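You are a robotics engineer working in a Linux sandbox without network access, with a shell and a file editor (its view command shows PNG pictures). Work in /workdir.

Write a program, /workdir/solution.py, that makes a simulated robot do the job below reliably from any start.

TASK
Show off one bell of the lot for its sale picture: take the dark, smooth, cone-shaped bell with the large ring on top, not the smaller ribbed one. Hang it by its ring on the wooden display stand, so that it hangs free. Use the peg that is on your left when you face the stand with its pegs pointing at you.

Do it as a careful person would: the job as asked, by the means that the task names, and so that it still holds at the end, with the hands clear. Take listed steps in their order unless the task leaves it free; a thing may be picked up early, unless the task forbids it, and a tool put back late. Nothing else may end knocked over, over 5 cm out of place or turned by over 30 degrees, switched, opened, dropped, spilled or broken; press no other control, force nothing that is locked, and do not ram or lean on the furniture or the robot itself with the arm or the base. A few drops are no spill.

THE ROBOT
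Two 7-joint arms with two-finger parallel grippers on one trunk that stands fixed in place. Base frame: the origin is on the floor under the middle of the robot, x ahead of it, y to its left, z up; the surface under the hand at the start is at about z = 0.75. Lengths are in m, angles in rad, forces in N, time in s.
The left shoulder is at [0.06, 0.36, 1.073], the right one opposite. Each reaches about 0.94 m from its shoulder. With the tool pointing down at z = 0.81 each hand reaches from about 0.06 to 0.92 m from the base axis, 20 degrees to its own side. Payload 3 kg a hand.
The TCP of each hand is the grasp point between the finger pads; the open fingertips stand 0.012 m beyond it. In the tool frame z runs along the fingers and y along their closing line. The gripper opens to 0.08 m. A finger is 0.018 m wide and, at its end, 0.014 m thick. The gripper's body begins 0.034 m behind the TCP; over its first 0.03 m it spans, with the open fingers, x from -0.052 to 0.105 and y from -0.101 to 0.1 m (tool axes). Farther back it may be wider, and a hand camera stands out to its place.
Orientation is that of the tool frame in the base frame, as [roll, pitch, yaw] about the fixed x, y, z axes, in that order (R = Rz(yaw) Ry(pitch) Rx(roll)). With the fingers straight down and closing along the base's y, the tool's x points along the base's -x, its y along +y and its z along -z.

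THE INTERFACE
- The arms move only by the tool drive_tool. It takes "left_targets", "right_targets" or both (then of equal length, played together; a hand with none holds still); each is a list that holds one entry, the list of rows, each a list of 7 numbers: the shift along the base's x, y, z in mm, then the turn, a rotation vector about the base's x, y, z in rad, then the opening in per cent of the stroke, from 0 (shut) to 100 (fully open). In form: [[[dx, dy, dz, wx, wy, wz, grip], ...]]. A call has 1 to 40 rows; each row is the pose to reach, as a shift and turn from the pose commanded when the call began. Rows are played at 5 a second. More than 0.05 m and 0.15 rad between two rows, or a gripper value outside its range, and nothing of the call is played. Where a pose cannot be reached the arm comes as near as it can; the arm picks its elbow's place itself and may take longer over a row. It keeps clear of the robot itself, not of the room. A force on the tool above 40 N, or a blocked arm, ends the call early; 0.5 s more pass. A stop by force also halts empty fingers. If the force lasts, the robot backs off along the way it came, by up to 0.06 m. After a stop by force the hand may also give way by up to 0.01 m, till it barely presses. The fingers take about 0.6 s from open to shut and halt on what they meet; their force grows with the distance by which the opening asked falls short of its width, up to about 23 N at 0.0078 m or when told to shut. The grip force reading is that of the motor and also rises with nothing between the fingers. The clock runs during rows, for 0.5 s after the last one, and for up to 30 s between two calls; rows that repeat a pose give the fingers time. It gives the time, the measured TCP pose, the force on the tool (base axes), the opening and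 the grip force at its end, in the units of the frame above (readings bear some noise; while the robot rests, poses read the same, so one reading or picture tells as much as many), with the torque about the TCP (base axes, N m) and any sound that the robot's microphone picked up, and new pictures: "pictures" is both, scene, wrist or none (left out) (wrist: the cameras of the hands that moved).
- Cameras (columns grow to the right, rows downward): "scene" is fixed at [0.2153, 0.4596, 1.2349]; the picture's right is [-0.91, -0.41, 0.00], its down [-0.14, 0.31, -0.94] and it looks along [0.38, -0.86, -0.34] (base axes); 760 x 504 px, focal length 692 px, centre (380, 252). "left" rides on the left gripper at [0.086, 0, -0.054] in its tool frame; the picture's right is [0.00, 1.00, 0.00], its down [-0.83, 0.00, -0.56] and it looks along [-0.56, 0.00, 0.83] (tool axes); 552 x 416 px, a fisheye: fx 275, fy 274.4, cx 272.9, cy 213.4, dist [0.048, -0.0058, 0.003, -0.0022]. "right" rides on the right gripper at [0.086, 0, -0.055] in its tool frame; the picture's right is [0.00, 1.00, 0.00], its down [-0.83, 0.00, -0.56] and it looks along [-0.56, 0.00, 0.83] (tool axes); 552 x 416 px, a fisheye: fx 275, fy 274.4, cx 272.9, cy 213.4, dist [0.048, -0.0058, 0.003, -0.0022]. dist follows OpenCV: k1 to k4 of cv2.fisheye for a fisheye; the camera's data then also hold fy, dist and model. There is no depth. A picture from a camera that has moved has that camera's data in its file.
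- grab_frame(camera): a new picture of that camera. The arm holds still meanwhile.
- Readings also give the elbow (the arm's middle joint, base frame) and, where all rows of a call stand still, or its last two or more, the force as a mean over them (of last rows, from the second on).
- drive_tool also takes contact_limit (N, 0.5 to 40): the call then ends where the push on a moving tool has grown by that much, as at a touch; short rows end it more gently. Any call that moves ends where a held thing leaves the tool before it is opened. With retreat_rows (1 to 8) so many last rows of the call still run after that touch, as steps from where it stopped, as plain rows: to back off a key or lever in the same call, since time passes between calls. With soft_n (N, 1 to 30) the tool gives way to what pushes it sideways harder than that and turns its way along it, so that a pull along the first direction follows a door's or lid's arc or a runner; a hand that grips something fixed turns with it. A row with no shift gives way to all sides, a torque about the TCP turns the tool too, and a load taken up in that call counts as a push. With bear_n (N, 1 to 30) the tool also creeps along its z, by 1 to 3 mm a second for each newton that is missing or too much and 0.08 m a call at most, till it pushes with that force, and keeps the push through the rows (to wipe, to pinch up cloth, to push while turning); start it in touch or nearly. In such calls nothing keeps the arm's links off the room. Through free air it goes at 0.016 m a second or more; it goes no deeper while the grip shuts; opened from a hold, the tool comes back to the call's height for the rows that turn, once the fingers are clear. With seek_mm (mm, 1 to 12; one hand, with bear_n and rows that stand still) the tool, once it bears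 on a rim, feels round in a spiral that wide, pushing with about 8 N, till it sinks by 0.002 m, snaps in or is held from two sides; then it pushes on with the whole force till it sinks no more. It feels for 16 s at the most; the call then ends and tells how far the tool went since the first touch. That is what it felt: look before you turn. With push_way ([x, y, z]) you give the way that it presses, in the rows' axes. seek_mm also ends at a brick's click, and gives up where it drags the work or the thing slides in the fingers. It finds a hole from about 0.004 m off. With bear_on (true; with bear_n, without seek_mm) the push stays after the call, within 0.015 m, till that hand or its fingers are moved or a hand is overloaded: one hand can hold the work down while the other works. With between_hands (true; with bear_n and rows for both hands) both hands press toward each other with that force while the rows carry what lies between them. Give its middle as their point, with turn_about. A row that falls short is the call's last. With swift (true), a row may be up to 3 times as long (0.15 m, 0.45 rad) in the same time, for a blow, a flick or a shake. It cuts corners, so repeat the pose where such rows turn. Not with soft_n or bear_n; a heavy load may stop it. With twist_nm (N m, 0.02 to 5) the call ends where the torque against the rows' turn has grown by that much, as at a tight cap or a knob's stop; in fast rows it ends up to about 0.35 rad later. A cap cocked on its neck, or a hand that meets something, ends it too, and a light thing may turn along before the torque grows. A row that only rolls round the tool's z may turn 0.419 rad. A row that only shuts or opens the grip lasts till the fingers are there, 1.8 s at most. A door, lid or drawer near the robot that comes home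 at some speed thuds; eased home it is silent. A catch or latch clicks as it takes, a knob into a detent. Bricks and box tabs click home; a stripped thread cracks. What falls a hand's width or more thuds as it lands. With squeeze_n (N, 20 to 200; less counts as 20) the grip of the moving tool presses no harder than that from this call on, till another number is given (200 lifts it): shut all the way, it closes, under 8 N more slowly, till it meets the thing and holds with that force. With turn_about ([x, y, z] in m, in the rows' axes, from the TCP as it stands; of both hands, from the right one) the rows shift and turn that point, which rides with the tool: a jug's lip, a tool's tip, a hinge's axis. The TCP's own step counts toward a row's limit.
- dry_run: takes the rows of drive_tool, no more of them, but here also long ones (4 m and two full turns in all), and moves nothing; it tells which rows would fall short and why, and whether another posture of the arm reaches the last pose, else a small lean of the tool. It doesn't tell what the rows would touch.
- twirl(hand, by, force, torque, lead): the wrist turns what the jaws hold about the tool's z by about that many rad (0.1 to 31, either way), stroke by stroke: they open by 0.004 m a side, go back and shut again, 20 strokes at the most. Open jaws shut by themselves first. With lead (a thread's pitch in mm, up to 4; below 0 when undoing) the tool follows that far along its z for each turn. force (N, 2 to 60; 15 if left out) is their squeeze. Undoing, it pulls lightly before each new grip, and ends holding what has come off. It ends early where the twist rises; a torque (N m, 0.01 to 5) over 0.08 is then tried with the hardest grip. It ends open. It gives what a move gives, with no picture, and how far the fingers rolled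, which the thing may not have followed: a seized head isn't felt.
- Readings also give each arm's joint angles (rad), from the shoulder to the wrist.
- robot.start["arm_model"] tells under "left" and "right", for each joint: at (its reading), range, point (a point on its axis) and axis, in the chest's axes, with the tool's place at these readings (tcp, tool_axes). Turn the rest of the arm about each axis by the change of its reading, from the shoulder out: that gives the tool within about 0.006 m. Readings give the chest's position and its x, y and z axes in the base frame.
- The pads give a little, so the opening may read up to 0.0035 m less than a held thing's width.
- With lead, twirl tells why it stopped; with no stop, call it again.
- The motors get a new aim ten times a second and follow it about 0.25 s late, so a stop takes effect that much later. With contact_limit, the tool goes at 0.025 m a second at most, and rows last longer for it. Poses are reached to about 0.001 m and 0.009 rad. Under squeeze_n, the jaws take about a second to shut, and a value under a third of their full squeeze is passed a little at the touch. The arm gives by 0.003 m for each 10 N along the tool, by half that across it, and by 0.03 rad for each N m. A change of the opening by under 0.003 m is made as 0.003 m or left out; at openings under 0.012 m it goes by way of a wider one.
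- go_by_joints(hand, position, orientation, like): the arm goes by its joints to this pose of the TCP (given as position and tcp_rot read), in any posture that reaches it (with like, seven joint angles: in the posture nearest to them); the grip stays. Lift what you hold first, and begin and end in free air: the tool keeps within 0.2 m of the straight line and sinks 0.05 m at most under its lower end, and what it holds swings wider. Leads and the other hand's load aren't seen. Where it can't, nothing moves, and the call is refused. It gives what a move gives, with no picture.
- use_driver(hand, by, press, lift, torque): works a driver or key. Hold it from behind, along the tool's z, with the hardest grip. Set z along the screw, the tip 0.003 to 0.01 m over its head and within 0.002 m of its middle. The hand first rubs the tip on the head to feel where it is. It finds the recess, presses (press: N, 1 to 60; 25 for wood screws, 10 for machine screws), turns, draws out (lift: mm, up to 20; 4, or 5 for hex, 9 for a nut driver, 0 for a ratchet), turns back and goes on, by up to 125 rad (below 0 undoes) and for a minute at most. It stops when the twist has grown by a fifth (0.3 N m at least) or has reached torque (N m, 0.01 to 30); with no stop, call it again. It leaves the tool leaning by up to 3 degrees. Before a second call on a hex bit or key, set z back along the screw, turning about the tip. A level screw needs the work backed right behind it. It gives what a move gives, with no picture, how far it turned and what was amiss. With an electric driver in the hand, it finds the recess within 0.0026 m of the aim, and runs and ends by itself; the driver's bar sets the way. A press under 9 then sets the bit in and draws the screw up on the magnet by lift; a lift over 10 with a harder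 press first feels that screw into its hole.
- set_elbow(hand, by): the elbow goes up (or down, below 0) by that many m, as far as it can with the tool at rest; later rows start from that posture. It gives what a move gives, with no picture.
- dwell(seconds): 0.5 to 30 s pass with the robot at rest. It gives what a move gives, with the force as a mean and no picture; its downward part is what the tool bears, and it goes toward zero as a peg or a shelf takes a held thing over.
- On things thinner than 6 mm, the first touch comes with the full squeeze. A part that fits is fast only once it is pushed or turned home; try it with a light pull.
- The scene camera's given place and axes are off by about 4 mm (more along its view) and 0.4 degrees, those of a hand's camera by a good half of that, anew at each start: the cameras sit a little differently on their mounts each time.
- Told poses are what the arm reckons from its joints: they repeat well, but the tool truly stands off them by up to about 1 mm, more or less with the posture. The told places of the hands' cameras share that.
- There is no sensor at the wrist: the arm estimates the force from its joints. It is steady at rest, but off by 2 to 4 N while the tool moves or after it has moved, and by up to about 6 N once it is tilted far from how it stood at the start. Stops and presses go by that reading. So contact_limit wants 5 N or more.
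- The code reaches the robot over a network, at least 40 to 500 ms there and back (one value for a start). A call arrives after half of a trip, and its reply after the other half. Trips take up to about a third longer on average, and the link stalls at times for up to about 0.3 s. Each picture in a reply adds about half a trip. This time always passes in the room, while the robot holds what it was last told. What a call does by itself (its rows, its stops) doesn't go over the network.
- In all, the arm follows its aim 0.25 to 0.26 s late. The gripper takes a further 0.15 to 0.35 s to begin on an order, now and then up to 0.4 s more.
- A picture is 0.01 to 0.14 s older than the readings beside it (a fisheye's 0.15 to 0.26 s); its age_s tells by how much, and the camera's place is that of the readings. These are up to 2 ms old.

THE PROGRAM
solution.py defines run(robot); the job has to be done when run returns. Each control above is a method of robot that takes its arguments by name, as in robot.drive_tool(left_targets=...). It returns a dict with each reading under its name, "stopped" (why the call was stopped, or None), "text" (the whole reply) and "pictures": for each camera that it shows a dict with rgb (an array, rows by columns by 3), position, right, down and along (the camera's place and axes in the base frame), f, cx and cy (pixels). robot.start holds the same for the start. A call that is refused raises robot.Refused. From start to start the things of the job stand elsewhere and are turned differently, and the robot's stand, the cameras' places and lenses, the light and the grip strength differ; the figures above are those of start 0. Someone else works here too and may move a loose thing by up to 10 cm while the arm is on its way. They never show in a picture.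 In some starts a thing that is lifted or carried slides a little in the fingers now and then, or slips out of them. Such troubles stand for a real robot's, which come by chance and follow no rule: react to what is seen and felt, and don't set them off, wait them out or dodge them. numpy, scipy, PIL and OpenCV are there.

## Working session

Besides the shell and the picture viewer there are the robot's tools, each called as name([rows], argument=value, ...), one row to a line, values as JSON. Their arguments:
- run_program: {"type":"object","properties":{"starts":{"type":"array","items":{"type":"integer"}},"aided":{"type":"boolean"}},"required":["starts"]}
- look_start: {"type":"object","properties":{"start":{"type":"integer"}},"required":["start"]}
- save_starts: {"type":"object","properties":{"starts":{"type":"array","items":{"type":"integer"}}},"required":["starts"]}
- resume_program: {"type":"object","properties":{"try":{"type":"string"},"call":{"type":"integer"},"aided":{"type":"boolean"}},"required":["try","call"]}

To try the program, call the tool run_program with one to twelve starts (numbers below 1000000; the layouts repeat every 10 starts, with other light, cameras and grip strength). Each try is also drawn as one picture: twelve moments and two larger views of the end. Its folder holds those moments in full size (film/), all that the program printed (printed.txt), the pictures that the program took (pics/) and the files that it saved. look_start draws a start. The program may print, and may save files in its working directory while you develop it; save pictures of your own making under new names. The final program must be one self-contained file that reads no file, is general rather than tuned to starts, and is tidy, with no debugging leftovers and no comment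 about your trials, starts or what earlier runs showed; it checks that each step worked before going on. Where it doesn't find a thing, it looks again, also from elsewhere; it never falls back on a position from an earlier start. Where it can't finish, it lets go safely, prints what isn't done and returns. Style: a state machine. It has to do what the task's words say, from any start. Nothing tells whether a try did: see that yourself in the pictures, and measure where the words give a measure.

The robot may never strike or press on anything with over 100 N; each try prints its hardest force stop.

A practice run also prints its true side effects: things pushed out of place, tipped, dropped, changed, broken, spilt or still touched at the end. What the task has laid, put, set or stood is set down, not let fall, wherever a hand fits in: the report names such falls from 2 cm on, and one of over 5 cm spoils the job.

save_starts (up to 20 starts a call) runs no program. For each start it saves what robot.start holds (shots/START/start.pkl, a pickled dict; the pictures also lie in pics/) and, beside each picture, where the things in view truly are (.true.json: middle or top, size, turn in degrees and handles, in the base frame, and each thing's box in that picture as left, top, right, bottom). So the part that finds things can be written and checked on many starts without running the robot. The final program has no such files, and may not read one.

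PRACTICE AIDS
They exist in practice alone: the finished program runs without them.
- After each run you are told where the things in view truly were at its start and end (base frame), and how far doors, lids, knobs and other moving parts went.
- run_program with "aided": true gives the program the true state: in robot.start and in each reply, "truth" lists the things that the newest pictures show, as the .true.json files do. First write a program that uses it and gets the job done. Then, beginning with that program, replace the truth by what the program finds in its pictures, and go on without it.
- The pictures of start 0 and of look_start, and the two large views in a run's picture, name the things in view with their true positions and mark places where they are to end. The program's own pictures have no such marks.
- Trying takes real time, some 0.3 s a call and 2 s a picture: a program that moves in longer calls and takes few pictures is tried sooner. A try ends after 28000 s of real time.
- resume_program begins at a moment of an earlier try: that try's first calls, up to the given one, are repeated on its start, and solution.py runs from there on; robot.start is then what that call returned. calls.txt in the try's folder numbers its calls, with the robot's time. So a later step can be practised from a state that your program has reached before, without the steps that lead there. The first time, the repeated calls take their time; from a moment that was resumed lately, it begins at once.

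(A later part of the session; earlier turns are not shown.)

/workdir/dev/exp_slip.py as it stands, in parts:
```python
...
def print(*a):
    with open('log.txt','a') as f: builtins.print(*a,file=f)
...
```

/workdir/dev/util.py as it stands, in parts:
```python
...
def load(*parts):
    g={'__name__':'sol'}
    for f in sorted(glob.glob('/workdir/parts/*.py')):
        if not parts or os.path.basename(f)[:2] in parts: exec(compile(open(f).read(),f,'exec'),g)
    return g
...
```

View /workdir/runs/029_start106/film.png

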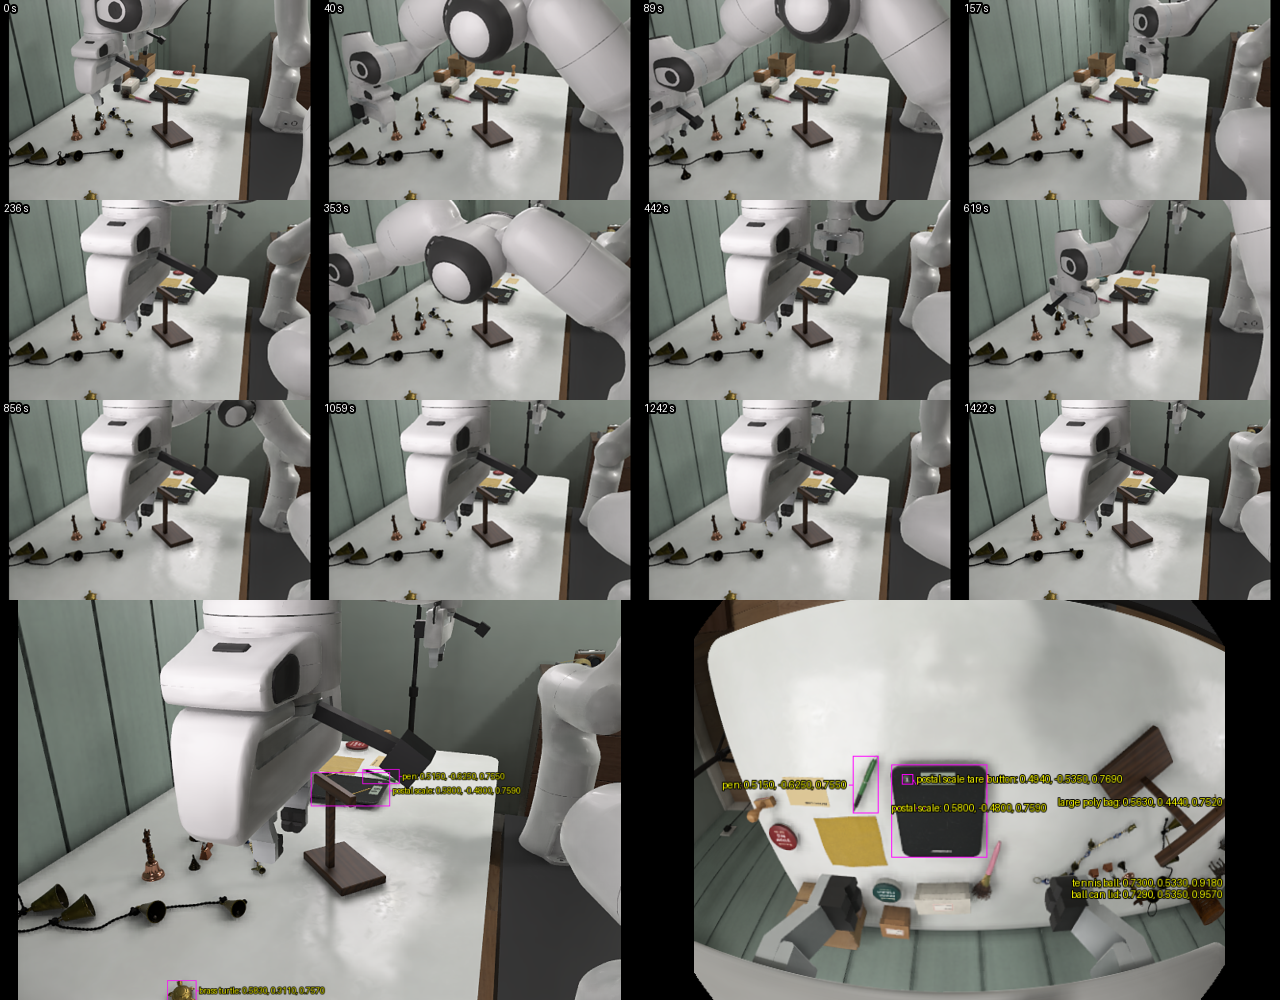

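```bash
cd /workdir && ls runs/029_start106 && head -90 runs/029_start106/calls.txt | cut -c1-200; ls runs/029_start106/pics | head -60
```

```text
calls.txt
film
film.png
pics
printed.txt
solution.py
1 2.4 s drive_tool
2 5.3 s drive_tool
3 6.2 s set_elbow
4 7.3 s drive_tool
5 7.5 s grab_frame
6 10.3 s drive_tool
7 10.4 s grab_frame
8 13.2 s drive_tool
9 13.3 s grab_frame
10 16.3 s drive_tool
11 16.5 s grab_frame
12 21.1 s drive_tool
13 22.4 s drive_tool
14 22.5 s grab_frame
15 25.9 s drive_tool
16 26.1 s grab_frame
17 29.6 s drive_tool
18 29.8 s grab_frame
19 40.2 s drive_tool
20 40.4 s grab_frame
21 44.3 s drive_tool
22 44.4 s grab_frame
23 48.3 s drive_tool
24 48.4 s grab_frame
25 60.5 s set_elbow
26 64.6 s drive_tool
27 65.7 s drive_tool
28 66.7 s drive_tool
29 66.9 s grab_frame
30 68.1 s drive_tool
31 70.5 s drive_tool
32 70.6 s grab_frame
33 74.9 s drive_tool
34 76.4 s drive_tool
35 76.5 s grab_frame
36 82.2 s drive_tool
37 84.9 s drive_tool
38 85.1 s grab_frame
39 89.0 s drive_tool
40 89.1 s grab_frame
41 93.0 s drive_tool
42 93.2 s grab_frame
43 102.0 s drive_tool
44 103.0 s drive_tool
45 103.2 s grab_frame
46 105.7 s drive_tool
47 105.9 s grab_frame
48 107.7 s drive_tool
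49 107.8 s grab_frame
50 109.3 s drive_tool
51 109.5 s grab_frame
52 112.7 s drive_tool
53 112.8 s grab_frame
54 127.8 s drive_tool
55 129.5 s dwell
56 131.6 s drive_tool
57 134.2 s dwell
58 134.4 s grab_frame
59 138.5 s drive_tool
60 141.8 s drive_tool
61 141.9 s grab_frame
62 145.4 s drive_tool
63 145.6 s grab_frame
64 149.0 s drive_tool
65 149.2 s grab_frame
66 154.3 s drive_tool
67 154.4 s grab_frame
68 157.3 s drive_tool
69 157.5 s grab_frame
70 164.3 s drive_tool
71 165.3 s set_elbow
72 168.4 s drive_tool
73 168.6 s grab_frame
74 172.1 s drive_tool
75 172.2 s grab_frame
76 175.7 s drive_tool
77 175.8 s grab_frame
78 182.1 s drive_tool
79 182.2 s grab_frame
80 186.1 s drive_tool
81 186.2 s grab_frame
82 190.1 s drive_tool
83 190.3 s grab_frame
84 198.9 s drive_tool
85 202.4 s drive_tool
86 202.5 s grab_frame
87 206.4 s drive_tool
88 206.6 s grab_frame
89 210.4 s drive_tool
90 210.6 s grab_frame
000_left.json
000_left.png
000_right.json
000_right.png
000_scene.json
000_scene.png
006_left.json
006_left.png
008_left.json
008_left.png
011_left.json
011_left.png
014_left.json
014_left.png
018_left.json
018_left.png
020_left.json
020_left.png
023_left.json
023_left.png
026_left.json
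026_left.png
028_left.json
028_left.png
031_left.json
031_left.png
038_left.json
038_left.png
041_left.json
041_left.png
045_left.json
045_left.png
049_left.json
049_left.png
052_left.json
052_left.png
054_left.json
054_left.png
058_left.json
058_left.png
060_left.json
060_left.png
063_left.json
063_left.png
065_left.json
065_left.png
067_left.json
067_left.png
073_left.json
073_left.png
077_left.json
077_left.png
079_left.json
079_left.png
082_left.json
082_left.png
084_left.json
084_left.png
087_left.json
087_left.png
```

```bash
cd /workdir && ls runs/029_start106/pics | grep png | sed -n 14,32p; python - <<'E'
from PIL import Image
import json,glob
fs=sorted(glob.glob('runs/029_start106/pics/*_left.png'))[12:24]
W,H=414,312
im=Image.new('RGB',(W*4,H*3))
for i,f in enumerate(fs):
    im.paste(Image.open(f).resize((W,H)),(W*(i%4),H*(i//4)))
    j=json.load(open(f[:-4]+'.json'))
    print(f[-12:],{k:j[k] for k in j if k in('position','along')})
im.save('/tmp/m106.png')
E
cat dev/hooks.py | head -80; cat dev/sl.sh
```

```text
038_left.png
041_left.png
045_left.png
049_left.png
052_left.png
054_left.png
058_left.png
060_left.png
063_left.png
065_left.png
067_left.png
073_left.png
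077_left.png
079_left.png
082_left.png
084_left.png
087_left.png
092_right.png
094_right.png
041_left.png {'position': [0.6744, 0.1058, 1.0937], 'along': [0.3971, 0.3997, -0.8262]}
045_left.png {'position': [0.7241, 0.3296, 1.0947], 'along': [0.1933, -0.5262, -0.828]}
049_left.png {'position': [0.754, 0.1934, 0.9537], 'along': [0.1076, 0.5528, -0.8263]}
052_left.png {'position': [0.6854, 0.2867, 0.954], 'along': [0.5589, -0.062, -0.8269]}
054_left.png {'position': [0.7737, 0.3625, 0.9546], 'along': [-0.0249, -0.5606, -0.8277]}
058_left.png {'position': [0.6851, 0.2826, 0.9124], 'along': [0.5564, -0.0306, -0.8303]}
060_left.png {'position': [0.6843, 0.2816, 0.8721], 'along': [0.5579, -0.0322, -0.8293]}
063_left.png {'position': [0.6836, 0.2817, 0.8538], 'along': [0.5581, -0.0324, -0.8291]}
065_left.png {'position': [0.684, 0.2819, 0.8425], 'along': [0.5554, -0.0254, -0.8312]}
067_left.png {'position': [0.684, 0.282, 0.8426], 'along': [0.5555, -0.0252, -0.8311]}
073_left.png {'position': [0.3311, -0.1625, 0.998], 'along': [0.375, 0.406, -0.8334]}
077_left.png {'position': [0.5453, 0.0334, 1.0941], 'along': [-0.2987, -0.4758, -0.8273]}


# ===== dev hooks (not part of the final program) =====
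import pickle as _pickle, time as _time
_LOG=[]
def log(*a):
    with open('log.txt','a') as f: print(*a,file=f)
class _Rec:
    def __init__(s,r): s._r=r; s.start=r.start; s.Refused=r.Refused; s.n=0; s.calls=[('start',{},s._strip(r.start))]; s.truth={}; s._t(r.start)
    def _t(s,rep):
        for t in rep.get('truth',[]) or []: s.truth[t['name']]=t
    def _strip(s,rep):
        d=dict(rep); d['pictures']={k:{a:b for a,b in v.items() if a!='rgb'} for k,v in (rep.get('pictures') or {}).items()}; return d
    def __getattr__(s,name):
        def f(**kw):
            s.n+=1
            try: rep=getattr(s._r,name)(**kw)
            except s._r.Refused as e:
                s.calls.append((name,kw,('refused',str(e)))); log('  [%d] REFUSED'%s.n,name,e); raise
            s.calls.append((name,kw,s._strip(rep))); s._t(rep)
            if rep.get('stopped'): log('  [%d] STOP'%s.n,rep['stopped'])
            return rep
        return f
_run=run
def run(robot):
    global REC
    REC=_Rec(robot); np.set_printoptions(precision=4,suppress=True,linewidth=200)
    try: _run(REC)
    finally: _pickle.dump(REC.calls,open('calls.pkl','wb'))
#!/bin/sh
# short log
for d in "$@"; do echo "== $d"; grep -v -e "check_hold good=True" -e "plan ==>" -e "search ==> PLAN" -e "survey ==>" -e "carry ==> THREAD" -e "release ==>" -e "peg moved" $d/log.txt | sed -e 's/ (\([0-9.]*\)s)$//' -e 's/; the commanded pose is now the measured one//' | cut -c1-190; done
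```

View /tmp/m106.png

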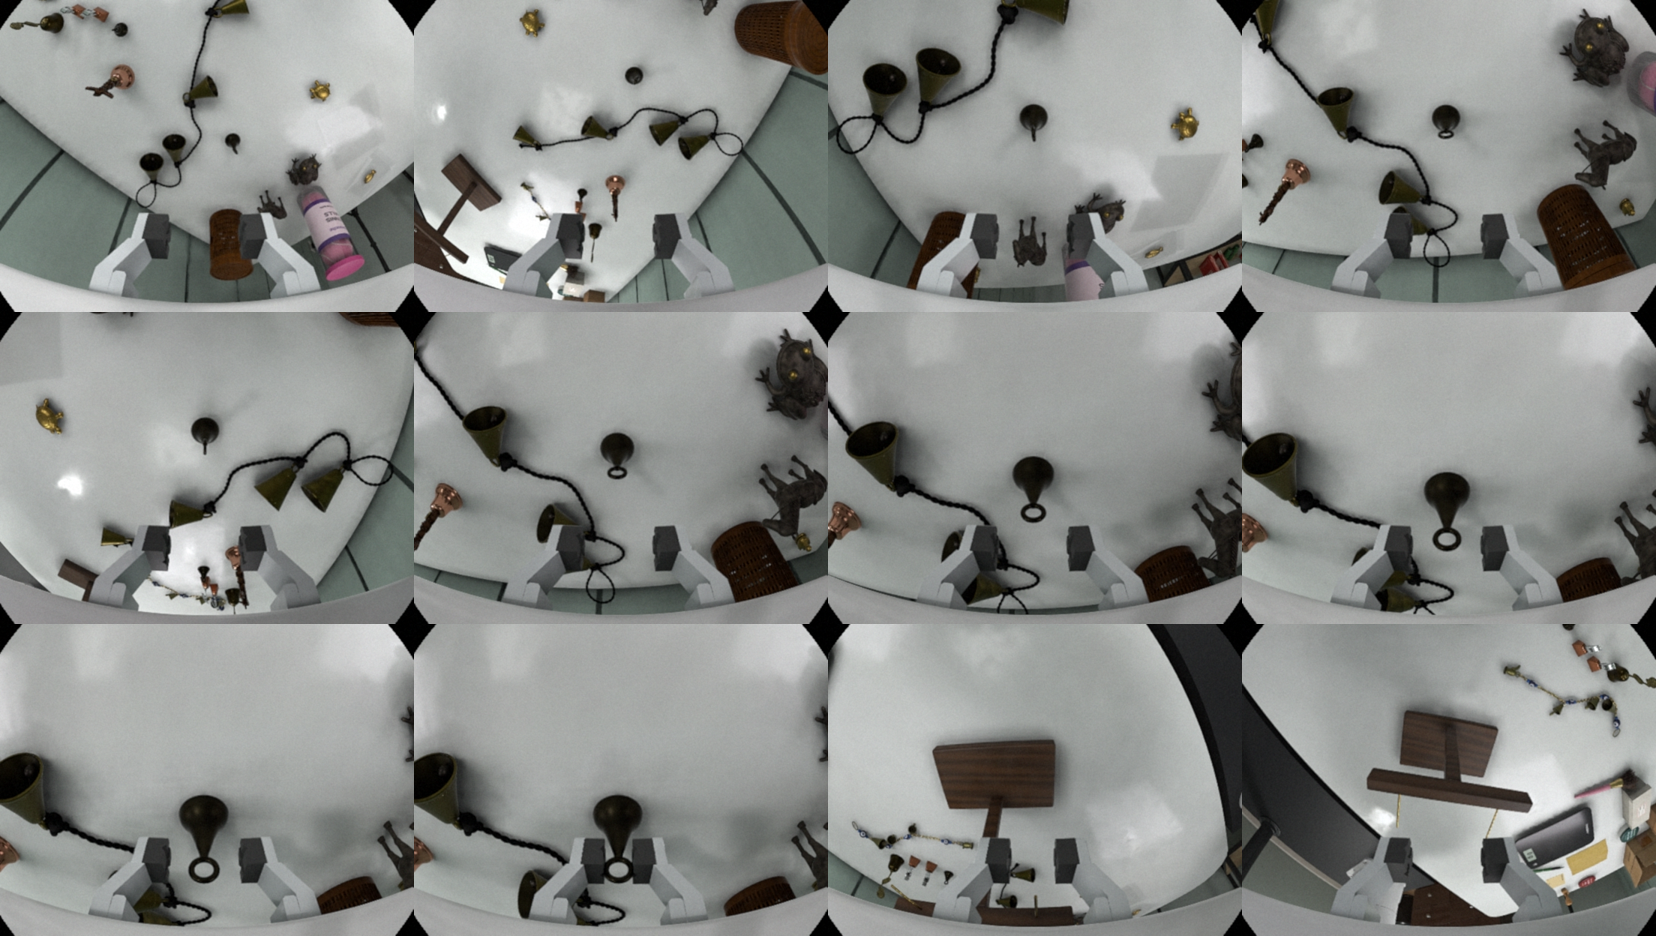

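```bash
cd /workdir && cat parts/60_arm.py; cat dev/mkresume.py dev/resume.py | head -60
```

```text
# -------------------------------------------------------------------- arms

TURN_STEP = 0.11    # from row to row


class Blocked(Exception):
    """A move met something or fell short."""


class Dropped(Exception):
    """The bell left the fingers."""


def tool_axes(yaw, lean=(0, 0, 0)):
    """Fingers down and camera toward the robot, then turned by yaw and by the level vector lean."""
    return turn(lean) @ turn(np.multiply.outer(yaw, Z)) @ np.diag([-1.0, 1.0, -1.0])


def yaw_and_lean(R):
    lean = unit(np.cross(R[:, 2], Z)) * angle_between(R[:, 2], -Z)
    back = turn(-lean) @ -R[:, 0]
    return math.atan2(back[1], back[0]), lean


def wrap(angle, middle=0.0):
    return (angle - middle + math.pi) % (2 * math.pi) - math.pi + middle


def line(a, b, step, spin=0.0):
    """Poses from a (left out) to b; of the ways to turn, the one whose yaw is nearest to spin."""
    (yaw_a, lean_a), (yaw_b, lean_b) = yaw_and_lean(a.R), yaw_and_lean(b.R)
    spin = wrap(yaw_b - yaw_a, spin)
    swing = math.hypot(spin, np.linalg.norm(lean_b - lean_a))
    count = max(1, math.ceil(max(np.linalg.norm(b.p - a.p) / step, swing / TURN_STEP)))
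    return [Pose(a.p + t * (b.p - a.p), tool_axes(yaw_a + t * spin, lean_a + t * (lean_b - lean_a)))
            for t in np.arange(1, count + 1) / count]


def polyline(corners, step):
    return [pose for a, b in zip(corners, corners[1:]) for pose in line(a, b, step)]


def places_and_frames(poses):
    return np.array([pose.p for pose in poses]), np.array([pose.R for pose in poses])


def rows_between(path, step):
    """How many rows each piece of the path needs."""
    places, frames = places_and_frames(path)
    turns = np.linalg.norm(turn_vector(frames[1:] @ frames[:-1].transpose(0, 2, 1)), axis=1)
    return np.maximum(np.linalg.norm(np.diff(places, axis=0), axis=1) / step, turns / TURN_STEP)


def respaced(path, step):
    """Poses along a path (its start left out) that lie up to a row apart and cut none of its corners."""
    path = path[:1] + polyline(path, step / 3)
    kept, first = [], 0
    for last in range(2, len(path)):
        chord = unit(path[last].p - path[first].p)
        bulge = max(np.linalg.norm(np.cross(pose.p - path[first].p, chord)) for pose in path[first:last])
        if bulge > 0.003 or rows_between([path[first], path[last]], step)[0] > 1.2:
            first = last - 1
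            kept.append(path[first])
    return kept + path[-1:]


class Arm:
    """One arm: its kinematics, its moves and its hand camera."""

    STRETCHED_ELBOW = 0.47
    SHOULDER_RANGE = 2.4    # beyond it, the arm swings its elbow out to spare the shoulder's joints
    LINK_RADIUS = 0.055
    # The forearm bows inward near the wrist: distances back from the wrist, and inward.
    FOREARM = [(0, 0), (0, 0.075), (0.05, 0.065), (0.10, 0.055), (0.15, 0.04), (0.19, 0.02), (0.22, 0), (0.27, 0),
               (0.32, 0), (0.38, 0)]

    def __init__(self, robot, side, readings):
        self.robot, self.side, self.readings = robot, side, readings
        self.sign = 1 if side == "left" else -1
        model = readings["arm_model"][side]
        chest = Pose(readings["chest position"], np.transpose(readings["chest axes"]))
        self.zero = np.array(model["at"])
        self.zero_tool = self.pose
        self.pivots = chest.apply(np.array(model["point"]))
        self.axes = unit(np.array(model["axis"]) @ chest.R.T)
        self.low, self.high = np.transpose(model["range"])
        self.low[3] = self.STRETCHED_ELBOW
        self.shoulder = self.pivots[0]
        self.rest = Pose([0.36, 0.45 * self.sign, 1.12], tool_axes(0))
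        self.mount = np.zeros(6)
        self.calibrated = False
        self.opening = STROKE
        self.holding = False

    @property
    def pose(self):
        angles = self.readings[self.side + "_tcp_rot"]
        return Pose(self.readings[self.side + "_position"], Rotation.from_euler("xyz", angles).as_matrix())

    @property
    def joints(self):
        return np.array(self.readings[self.side + "_joint angles"])

    @property
    def width(self):
        return self.readings[self.side + "_grip_width"]

    @property
    def gripping(self):
        return self.width > LEAST_HELD_WIDTH and self.readings[self.side + "_grip_force"] > 4

    @property
    def twisted(self):
        """Whether the upper arm has rolled so far that the elbow no longer stays up."""
        return abs(self.joints[2]) > 1.3

    def span(self, points):
        """Level distance from the shoulder."""
        return np.linalg.norm(points[..., :2] - self.shoulder[:2], axis=-1)

    def effort(self, point):
        """A cost for working at a point that is far from the shoulder or very near it."""
        return ramp(self.span(point), 0.6, 1.0) + ramp(self.span(point), 0.42, 0.32)

    def bearing(self, point):
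        return math.atan2(point[1] - self.shoulder[1], point[0] - self.shoulder[0])

    def chain(self, joints):
        """For rows of joint angles: the joints' pivots and axes, and the tool's place and axes."""
        R, p = np.tile(np.eye(3), (len(joints), 1, 1)), np.zeros((len(joints), 3))
        pivots, axes = [], []
        for pivot, axis, angles in zip(self.pivots, self.axes, (joints - self.zero).T):
            pivots.append(R @ pivot + p)
            axes.append(R @ axis)
            R = R @ Rotation.from_rotvec(np.outer(angles, axis)).as_matrix()
            p = pivots[-1] - R @ pivot
        return np.stack(pivots, 1), np.stack(axes, 1), R @ self.zero_tool.p + p, R @ self.zero_tool.R

    def solve(self, poses):
        """Elbow-up joint angles for the poses, and which of them are reached with room to spare."""
        bearings = np.array([self.bearing(t.p - 0.2 * t.R[:, 2]) for t in poses])
        yaws = np.array([yaw_and_lean(t.R)[0] for t in poses])
        joints = np.tile([0.0, 0.4, 0.0, 1.6, 0.0, 1.14, 0.0], (len(poses), 1))
        joints[:, 0] = -self.sign * bearings
        joints[:, 6] = wrap(self.sign * (yaws - bearings), (self.low[6] + self.high[6]) / 2)
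        joints, miss = self.descend(joints, *places_and_frames(poses), 18)
        return joints, (miss < 0.001) & (self.overrun(joints, 0.12) == 0)

    def descend(self, joints, places, frames, rounds):
        """Take the tool to the places and frames by the least turns of the joints. Tells how far it stays off."""
        most = np.maximum(self.SHOULDER_RANGE, np.abs(joints[:, :3]))
        for count in itertools.count():
            pivots, axes, p, R = self.chain(joints)
            error = np.c_[places - p, 0.3 * turn_vector(frames @ R.transpose(0, 2, 1))]
            if count == rounds or np.abs(error).max() < 0.0005:
                return joints, np.abs(error).max(1)
            rates = np.concatenate([np.cross(axes, p[:, None] - pivots), 0.3 * axes], axis=2)
            step = rates @ np.linalg.solve(rates.transpose(0, 2, 1) @ rates + 1e-4 * np.eye(6), error[..., None])
            joints = joints + step[..., 0] / np.maximum(1, np.abs(step).max(1) / 0.4)
            joints[:, :3] = np.clip(joints[:, :3], -most, most)

    def overrun(self, joints, reserve):
        """By how much the joints come nearer to the ends of their ranges than reserve."""
        return np.abs(joints - np.clip(joints, self.low + reserve, self.high - reserve)).sum(-1)

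    def predict(self, places, frames, rounds, reserve):
        """The joint angles along each of some paths from where the arm is, and how far each path overtaxes it."""
        path, strain = [np.tile(self.joints, (len(places), 1))], 0
        for k in range(places.shape[1]):
            joints, miss = self.descend(path[-1], places[:, k], frames[:, k], rounds)
            strain = strain + 30 * np.maximum(0, miss - 0.002) + self.overrun(joints, reserve)
            path.append(joints)
        return np.stack(path[1:], 1), strain

    def spin_to(self, pose):
        """About how far the hand yaws on its way to pose if its wrist stays within its range."""
        roll = self.solve([pose])[0][0, 6] - self.joints[6]
        return self.sign * roll + self.bearing(pose.p) - self.bearing(self.pose.p)

    def links(self, joints):
        """Middles of balls of LINK_RADIUS that fill the elbow, the forearm and the wrist."""
        pivots, axes, _, frames = self.chain(joints)
        elbow, wrist, last = pivots[:, 3], pivots[:, 5], pivots[:, 6]
        corner = last + frames[:, :, 2] * ((wrist - last) * frames[:, :, 2]).sum(1, keepdims=True)
        forearm = [wrist + self.sign * (back * axes[:, 4] - inward * axes[:, 5]) for back, inward in self.FOREARM]
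        ends = [elbow - 0.05 * axes[:, 3], elbow + 0.05 * axes[:, 3], corner, (corner + wrist) / 2]
        return np.stack(forearm + ends, 1)

    def play(self, rows, **options):
        rows = [[float(v) for v in row] + [100 * self.opening / STROKE] for row in rows]
        reply = self.robot.drive_tool(**{self.side + "_targets": [rows]}, **options)
        self.readings.update(reply)
        if self.holding and (not self.gripping or "left the tool" in (reply["stopped"] or "")):
            self.holding = False
            raise Dropped("the bell slipped out of the fingers")
        if reply["stopped"]:
            raise Blocked(reply["stopped"])

    def follow(self, poses, **options):
        """Drive the tool through closely spaced poses."""
        while poses:
            start, rows = self.pose, []
            for pose in poses[:36]:
                rows.append(np.r_[1000 * (pose.p - start.p), turn_vector(pose.R @ start.R.T)])
                if np.linalg.norm(rows[-1][3:]) > 1.6:
                    break
            self.play(rows + rows[-1:], **options)
            goal, poses = poses[len(rows) - 1], poses[len(rows):]
            askew = np.linalg.norm(turn_vector(goal.R @ self.pose.R.T))
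            if np.linalg.norm(goal.p - self.pose.p) > 0.005 or askew > 0.025:
                raise Blocked("the arm fell short of its aim")

    def move(self, pose, step=0.04, **options):
        """Drive the tool straight to pose."""
        near = np.linalg.norm(turn_vector(pose.R @ self.pose.R.T)) < 0.2
        self.follow(line(self.pose, pose, step, 0.0 if near else self.spin_to(pose)), **options)

    def set_fingers(self, opening):
        self.opening = opening
        self.holding = False
        self.play(np.zeros((6, 6)), squeeze_n=20)

    def close_fingers(self):
        """Grip, then aim the jaws only a little under the width, so that they can't flick a slipping thing away."""
        self.set_fingers(0.0)
        if self.width > 0.013:
            self.opening = max(0.0121, self.width - 0.0035)

    def raise_elbow(self):
        """Bring the elbow back up where it has swung out to a side."""
        joints, reached = self.solve([self.pose])
        upright, actual = self.chain(np.vstack([joints, self.joints]))[0][:, 3]
        if reached[0] and np.linalg.norm(upright - actual) > 0.03:
            self.readings.update(self.robot.set_elbow(hand=self.side, by=0.15))

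    def untwist(self):
        """In free air, swing the arm back into the elbow-up posture."""
        self.readings.update(self.robot.go_by_joints(
            hand=self.side, position=self.readings[self.side + "_position"],
            orientation=self.readings[self.side + "_tcp_rot"], like=self.solve([self.pose])[0][0].tolist()))

    def wait(self, seconds):
        self.readings.update(self.robot.dwell(seconds=seconds))

    def look(self):
        picture = self.robot.grab_frame(camera=self.side)["pictures"][self.side]
        return View(picture, self.mount, self.pose, self.width)


"""mkresume.py RUN: dev/resume.py, which gives the program that try's first readings"""
import sys,pickle
R=dict(pickle.load(open(f'/workdir/runs/{sys.argv[1]}/calls.pkl','rb'))[0][2]); R.pop('pictures'); R.pop('truth',None); R.pop('text',None)
open('/workdir/dev/resume.py','w').write(f'''
_FIRST={R!r}
_init=Job.__init__
def _init2(s,robot):
    now=robot.start; robot.start=_FIRST; _init(s,robot); s.arm.readings.update(now)
    for a in s.arms: a.opening=round(a.width,3)
Job.__init__=_init2
''')

_FIRST={'stopped': None, 'time_s': 0.0, 'left_position': [0.4755, 0.222, 1.0811], 'left_tcp_rot': [-3.141, -0.002, 3.14], 'left_force': [0.0, 0.0, 0.0], 'left_wrist_torque': [0.0, 0.0, 0.0], 'left_grip_width': 0.08, 'left_grip_force': 0.1, 'left_joint angles': [0.168, -0.34, 0.143, 2.403, 0.054, 1.077, 0.274], 'left_elbow': [0.0301, 0.3528, 1.398], 'right_position': [0.6132, -0.1891, 1.09], 'right_tcp_rot': [-3.142, 0.0, -3.142], 'right_force': [0.0, 0.0, 0.0], 'right_wrist_torque': [0.0, 0.0, 0.0], 'right_grip_width': 0.08, 'right_grip_force': 0.0, 'right_joint angles': [0.216, 0.08, 0.086, 1.918, -0.007, 1.143, 0.304], 'right_elbow': [0.163, -0.33, 1.381], 'chest position': [0.0, 0.0001, 1.0731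], 'chest axes': [[1.0, 0.0, 0.0], [0.0, 1.0, 0.0], [0.0, 0.0, 1.0]], 'arm_model': {'left': {'at': [0.16685, -0.34069, 0.14347, 2.40402, 0.05445, 1.07704, 0.27471], 'range': [[-2.86234, 2.86234], [-1.72788, 1.72788], [-2.86234, 2.86234], [0.10472, 3.03687], [-2.86234, 2.86234], [-0.57596, 3.12414], [-3.64774, 2.07694]], 'point': [[0.06, 0.36, 0.0], [0.06, 0.36, 0.0], [-0.0441, 0.3775, 0.2978], [0.0298, 0.3531, 0.3251], [0.3913, 0.246, 0.2151], [0.3913, 0.246, 0.2151], [0.4758, 0.222, 0.108]], 'axis': [[0.0, 0.0, -1.0], [0.166, 0.9861, 0.0], [0.3295, -0.0555, -0.9425], [0.2972, 0.9536, 0.0478], [-0.8465, 0.24, 0.4752], [0.2728, 0.9621, -0.0001], [0.0014, -0.0003, 1.0]], 'slides': [False, False, False, False, False, False, False], 'tcp': [0.4757, 0.222, 0.008], 'tool_axes': [[-1.0, 0.0016, 0.0014], [0.0016, 1.0, 0.0003], [-0.0014, 0.0003, -1.0]]}, 'right': {'at': [0.21607, 0.08063, 0.0857, 1.91881, -0.00663, 1.14267, 0.30369], 'range': [[-2.86234, 2.86234], [-1.72788, 1.72788], [-2.86234, 2.86234], [0.10472, 3.03687], [-2.86234, 2.86234], [-0.57596, 3.12414], [-3.64774, 2.07694]], 'point': [[0.06, -0.36, 0.0], [0.06, -0.36, 0.0], [0.0848, -0.3545, 0.315], [0.1633, -0.3301, 0.3084], [0.5294, -0.2156, 0.2239], [0.5294, -0.2156, 0.2239], [0.6134, -0.1891, 0.1169]], 'axis': [[0.0, 0.0, 1.0], [-0.2144, 0.9767, 0.0], [0.0786, 0.0173, 0.9968], [-0.297, 0.9549, 0.0069], [0.8678, 0.2729, -0.4153], [-0.2996, 0.9541, 0.0009], [-0.0005, 0.0008, -1.0]], 'slides': [False, False, False, False, False, False, False], 'tcp': [0.6133, -0.1891, 0.0169], 'tool_axes': [[-1.0, -0.0006, 0.0005], [-0.0006, 1.0, 0.0008], [-0.0005, 0.0008, -1.0]]}}}
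_init=Job.__init__
def _init2(s,robot):
    now=robot.start; robot.start=_FIRST; _init(s,robot); s.arm.readings.update(now)
    for a in s.arms: a.opening=round(a.width,3)
Job.__init__=_init2
```

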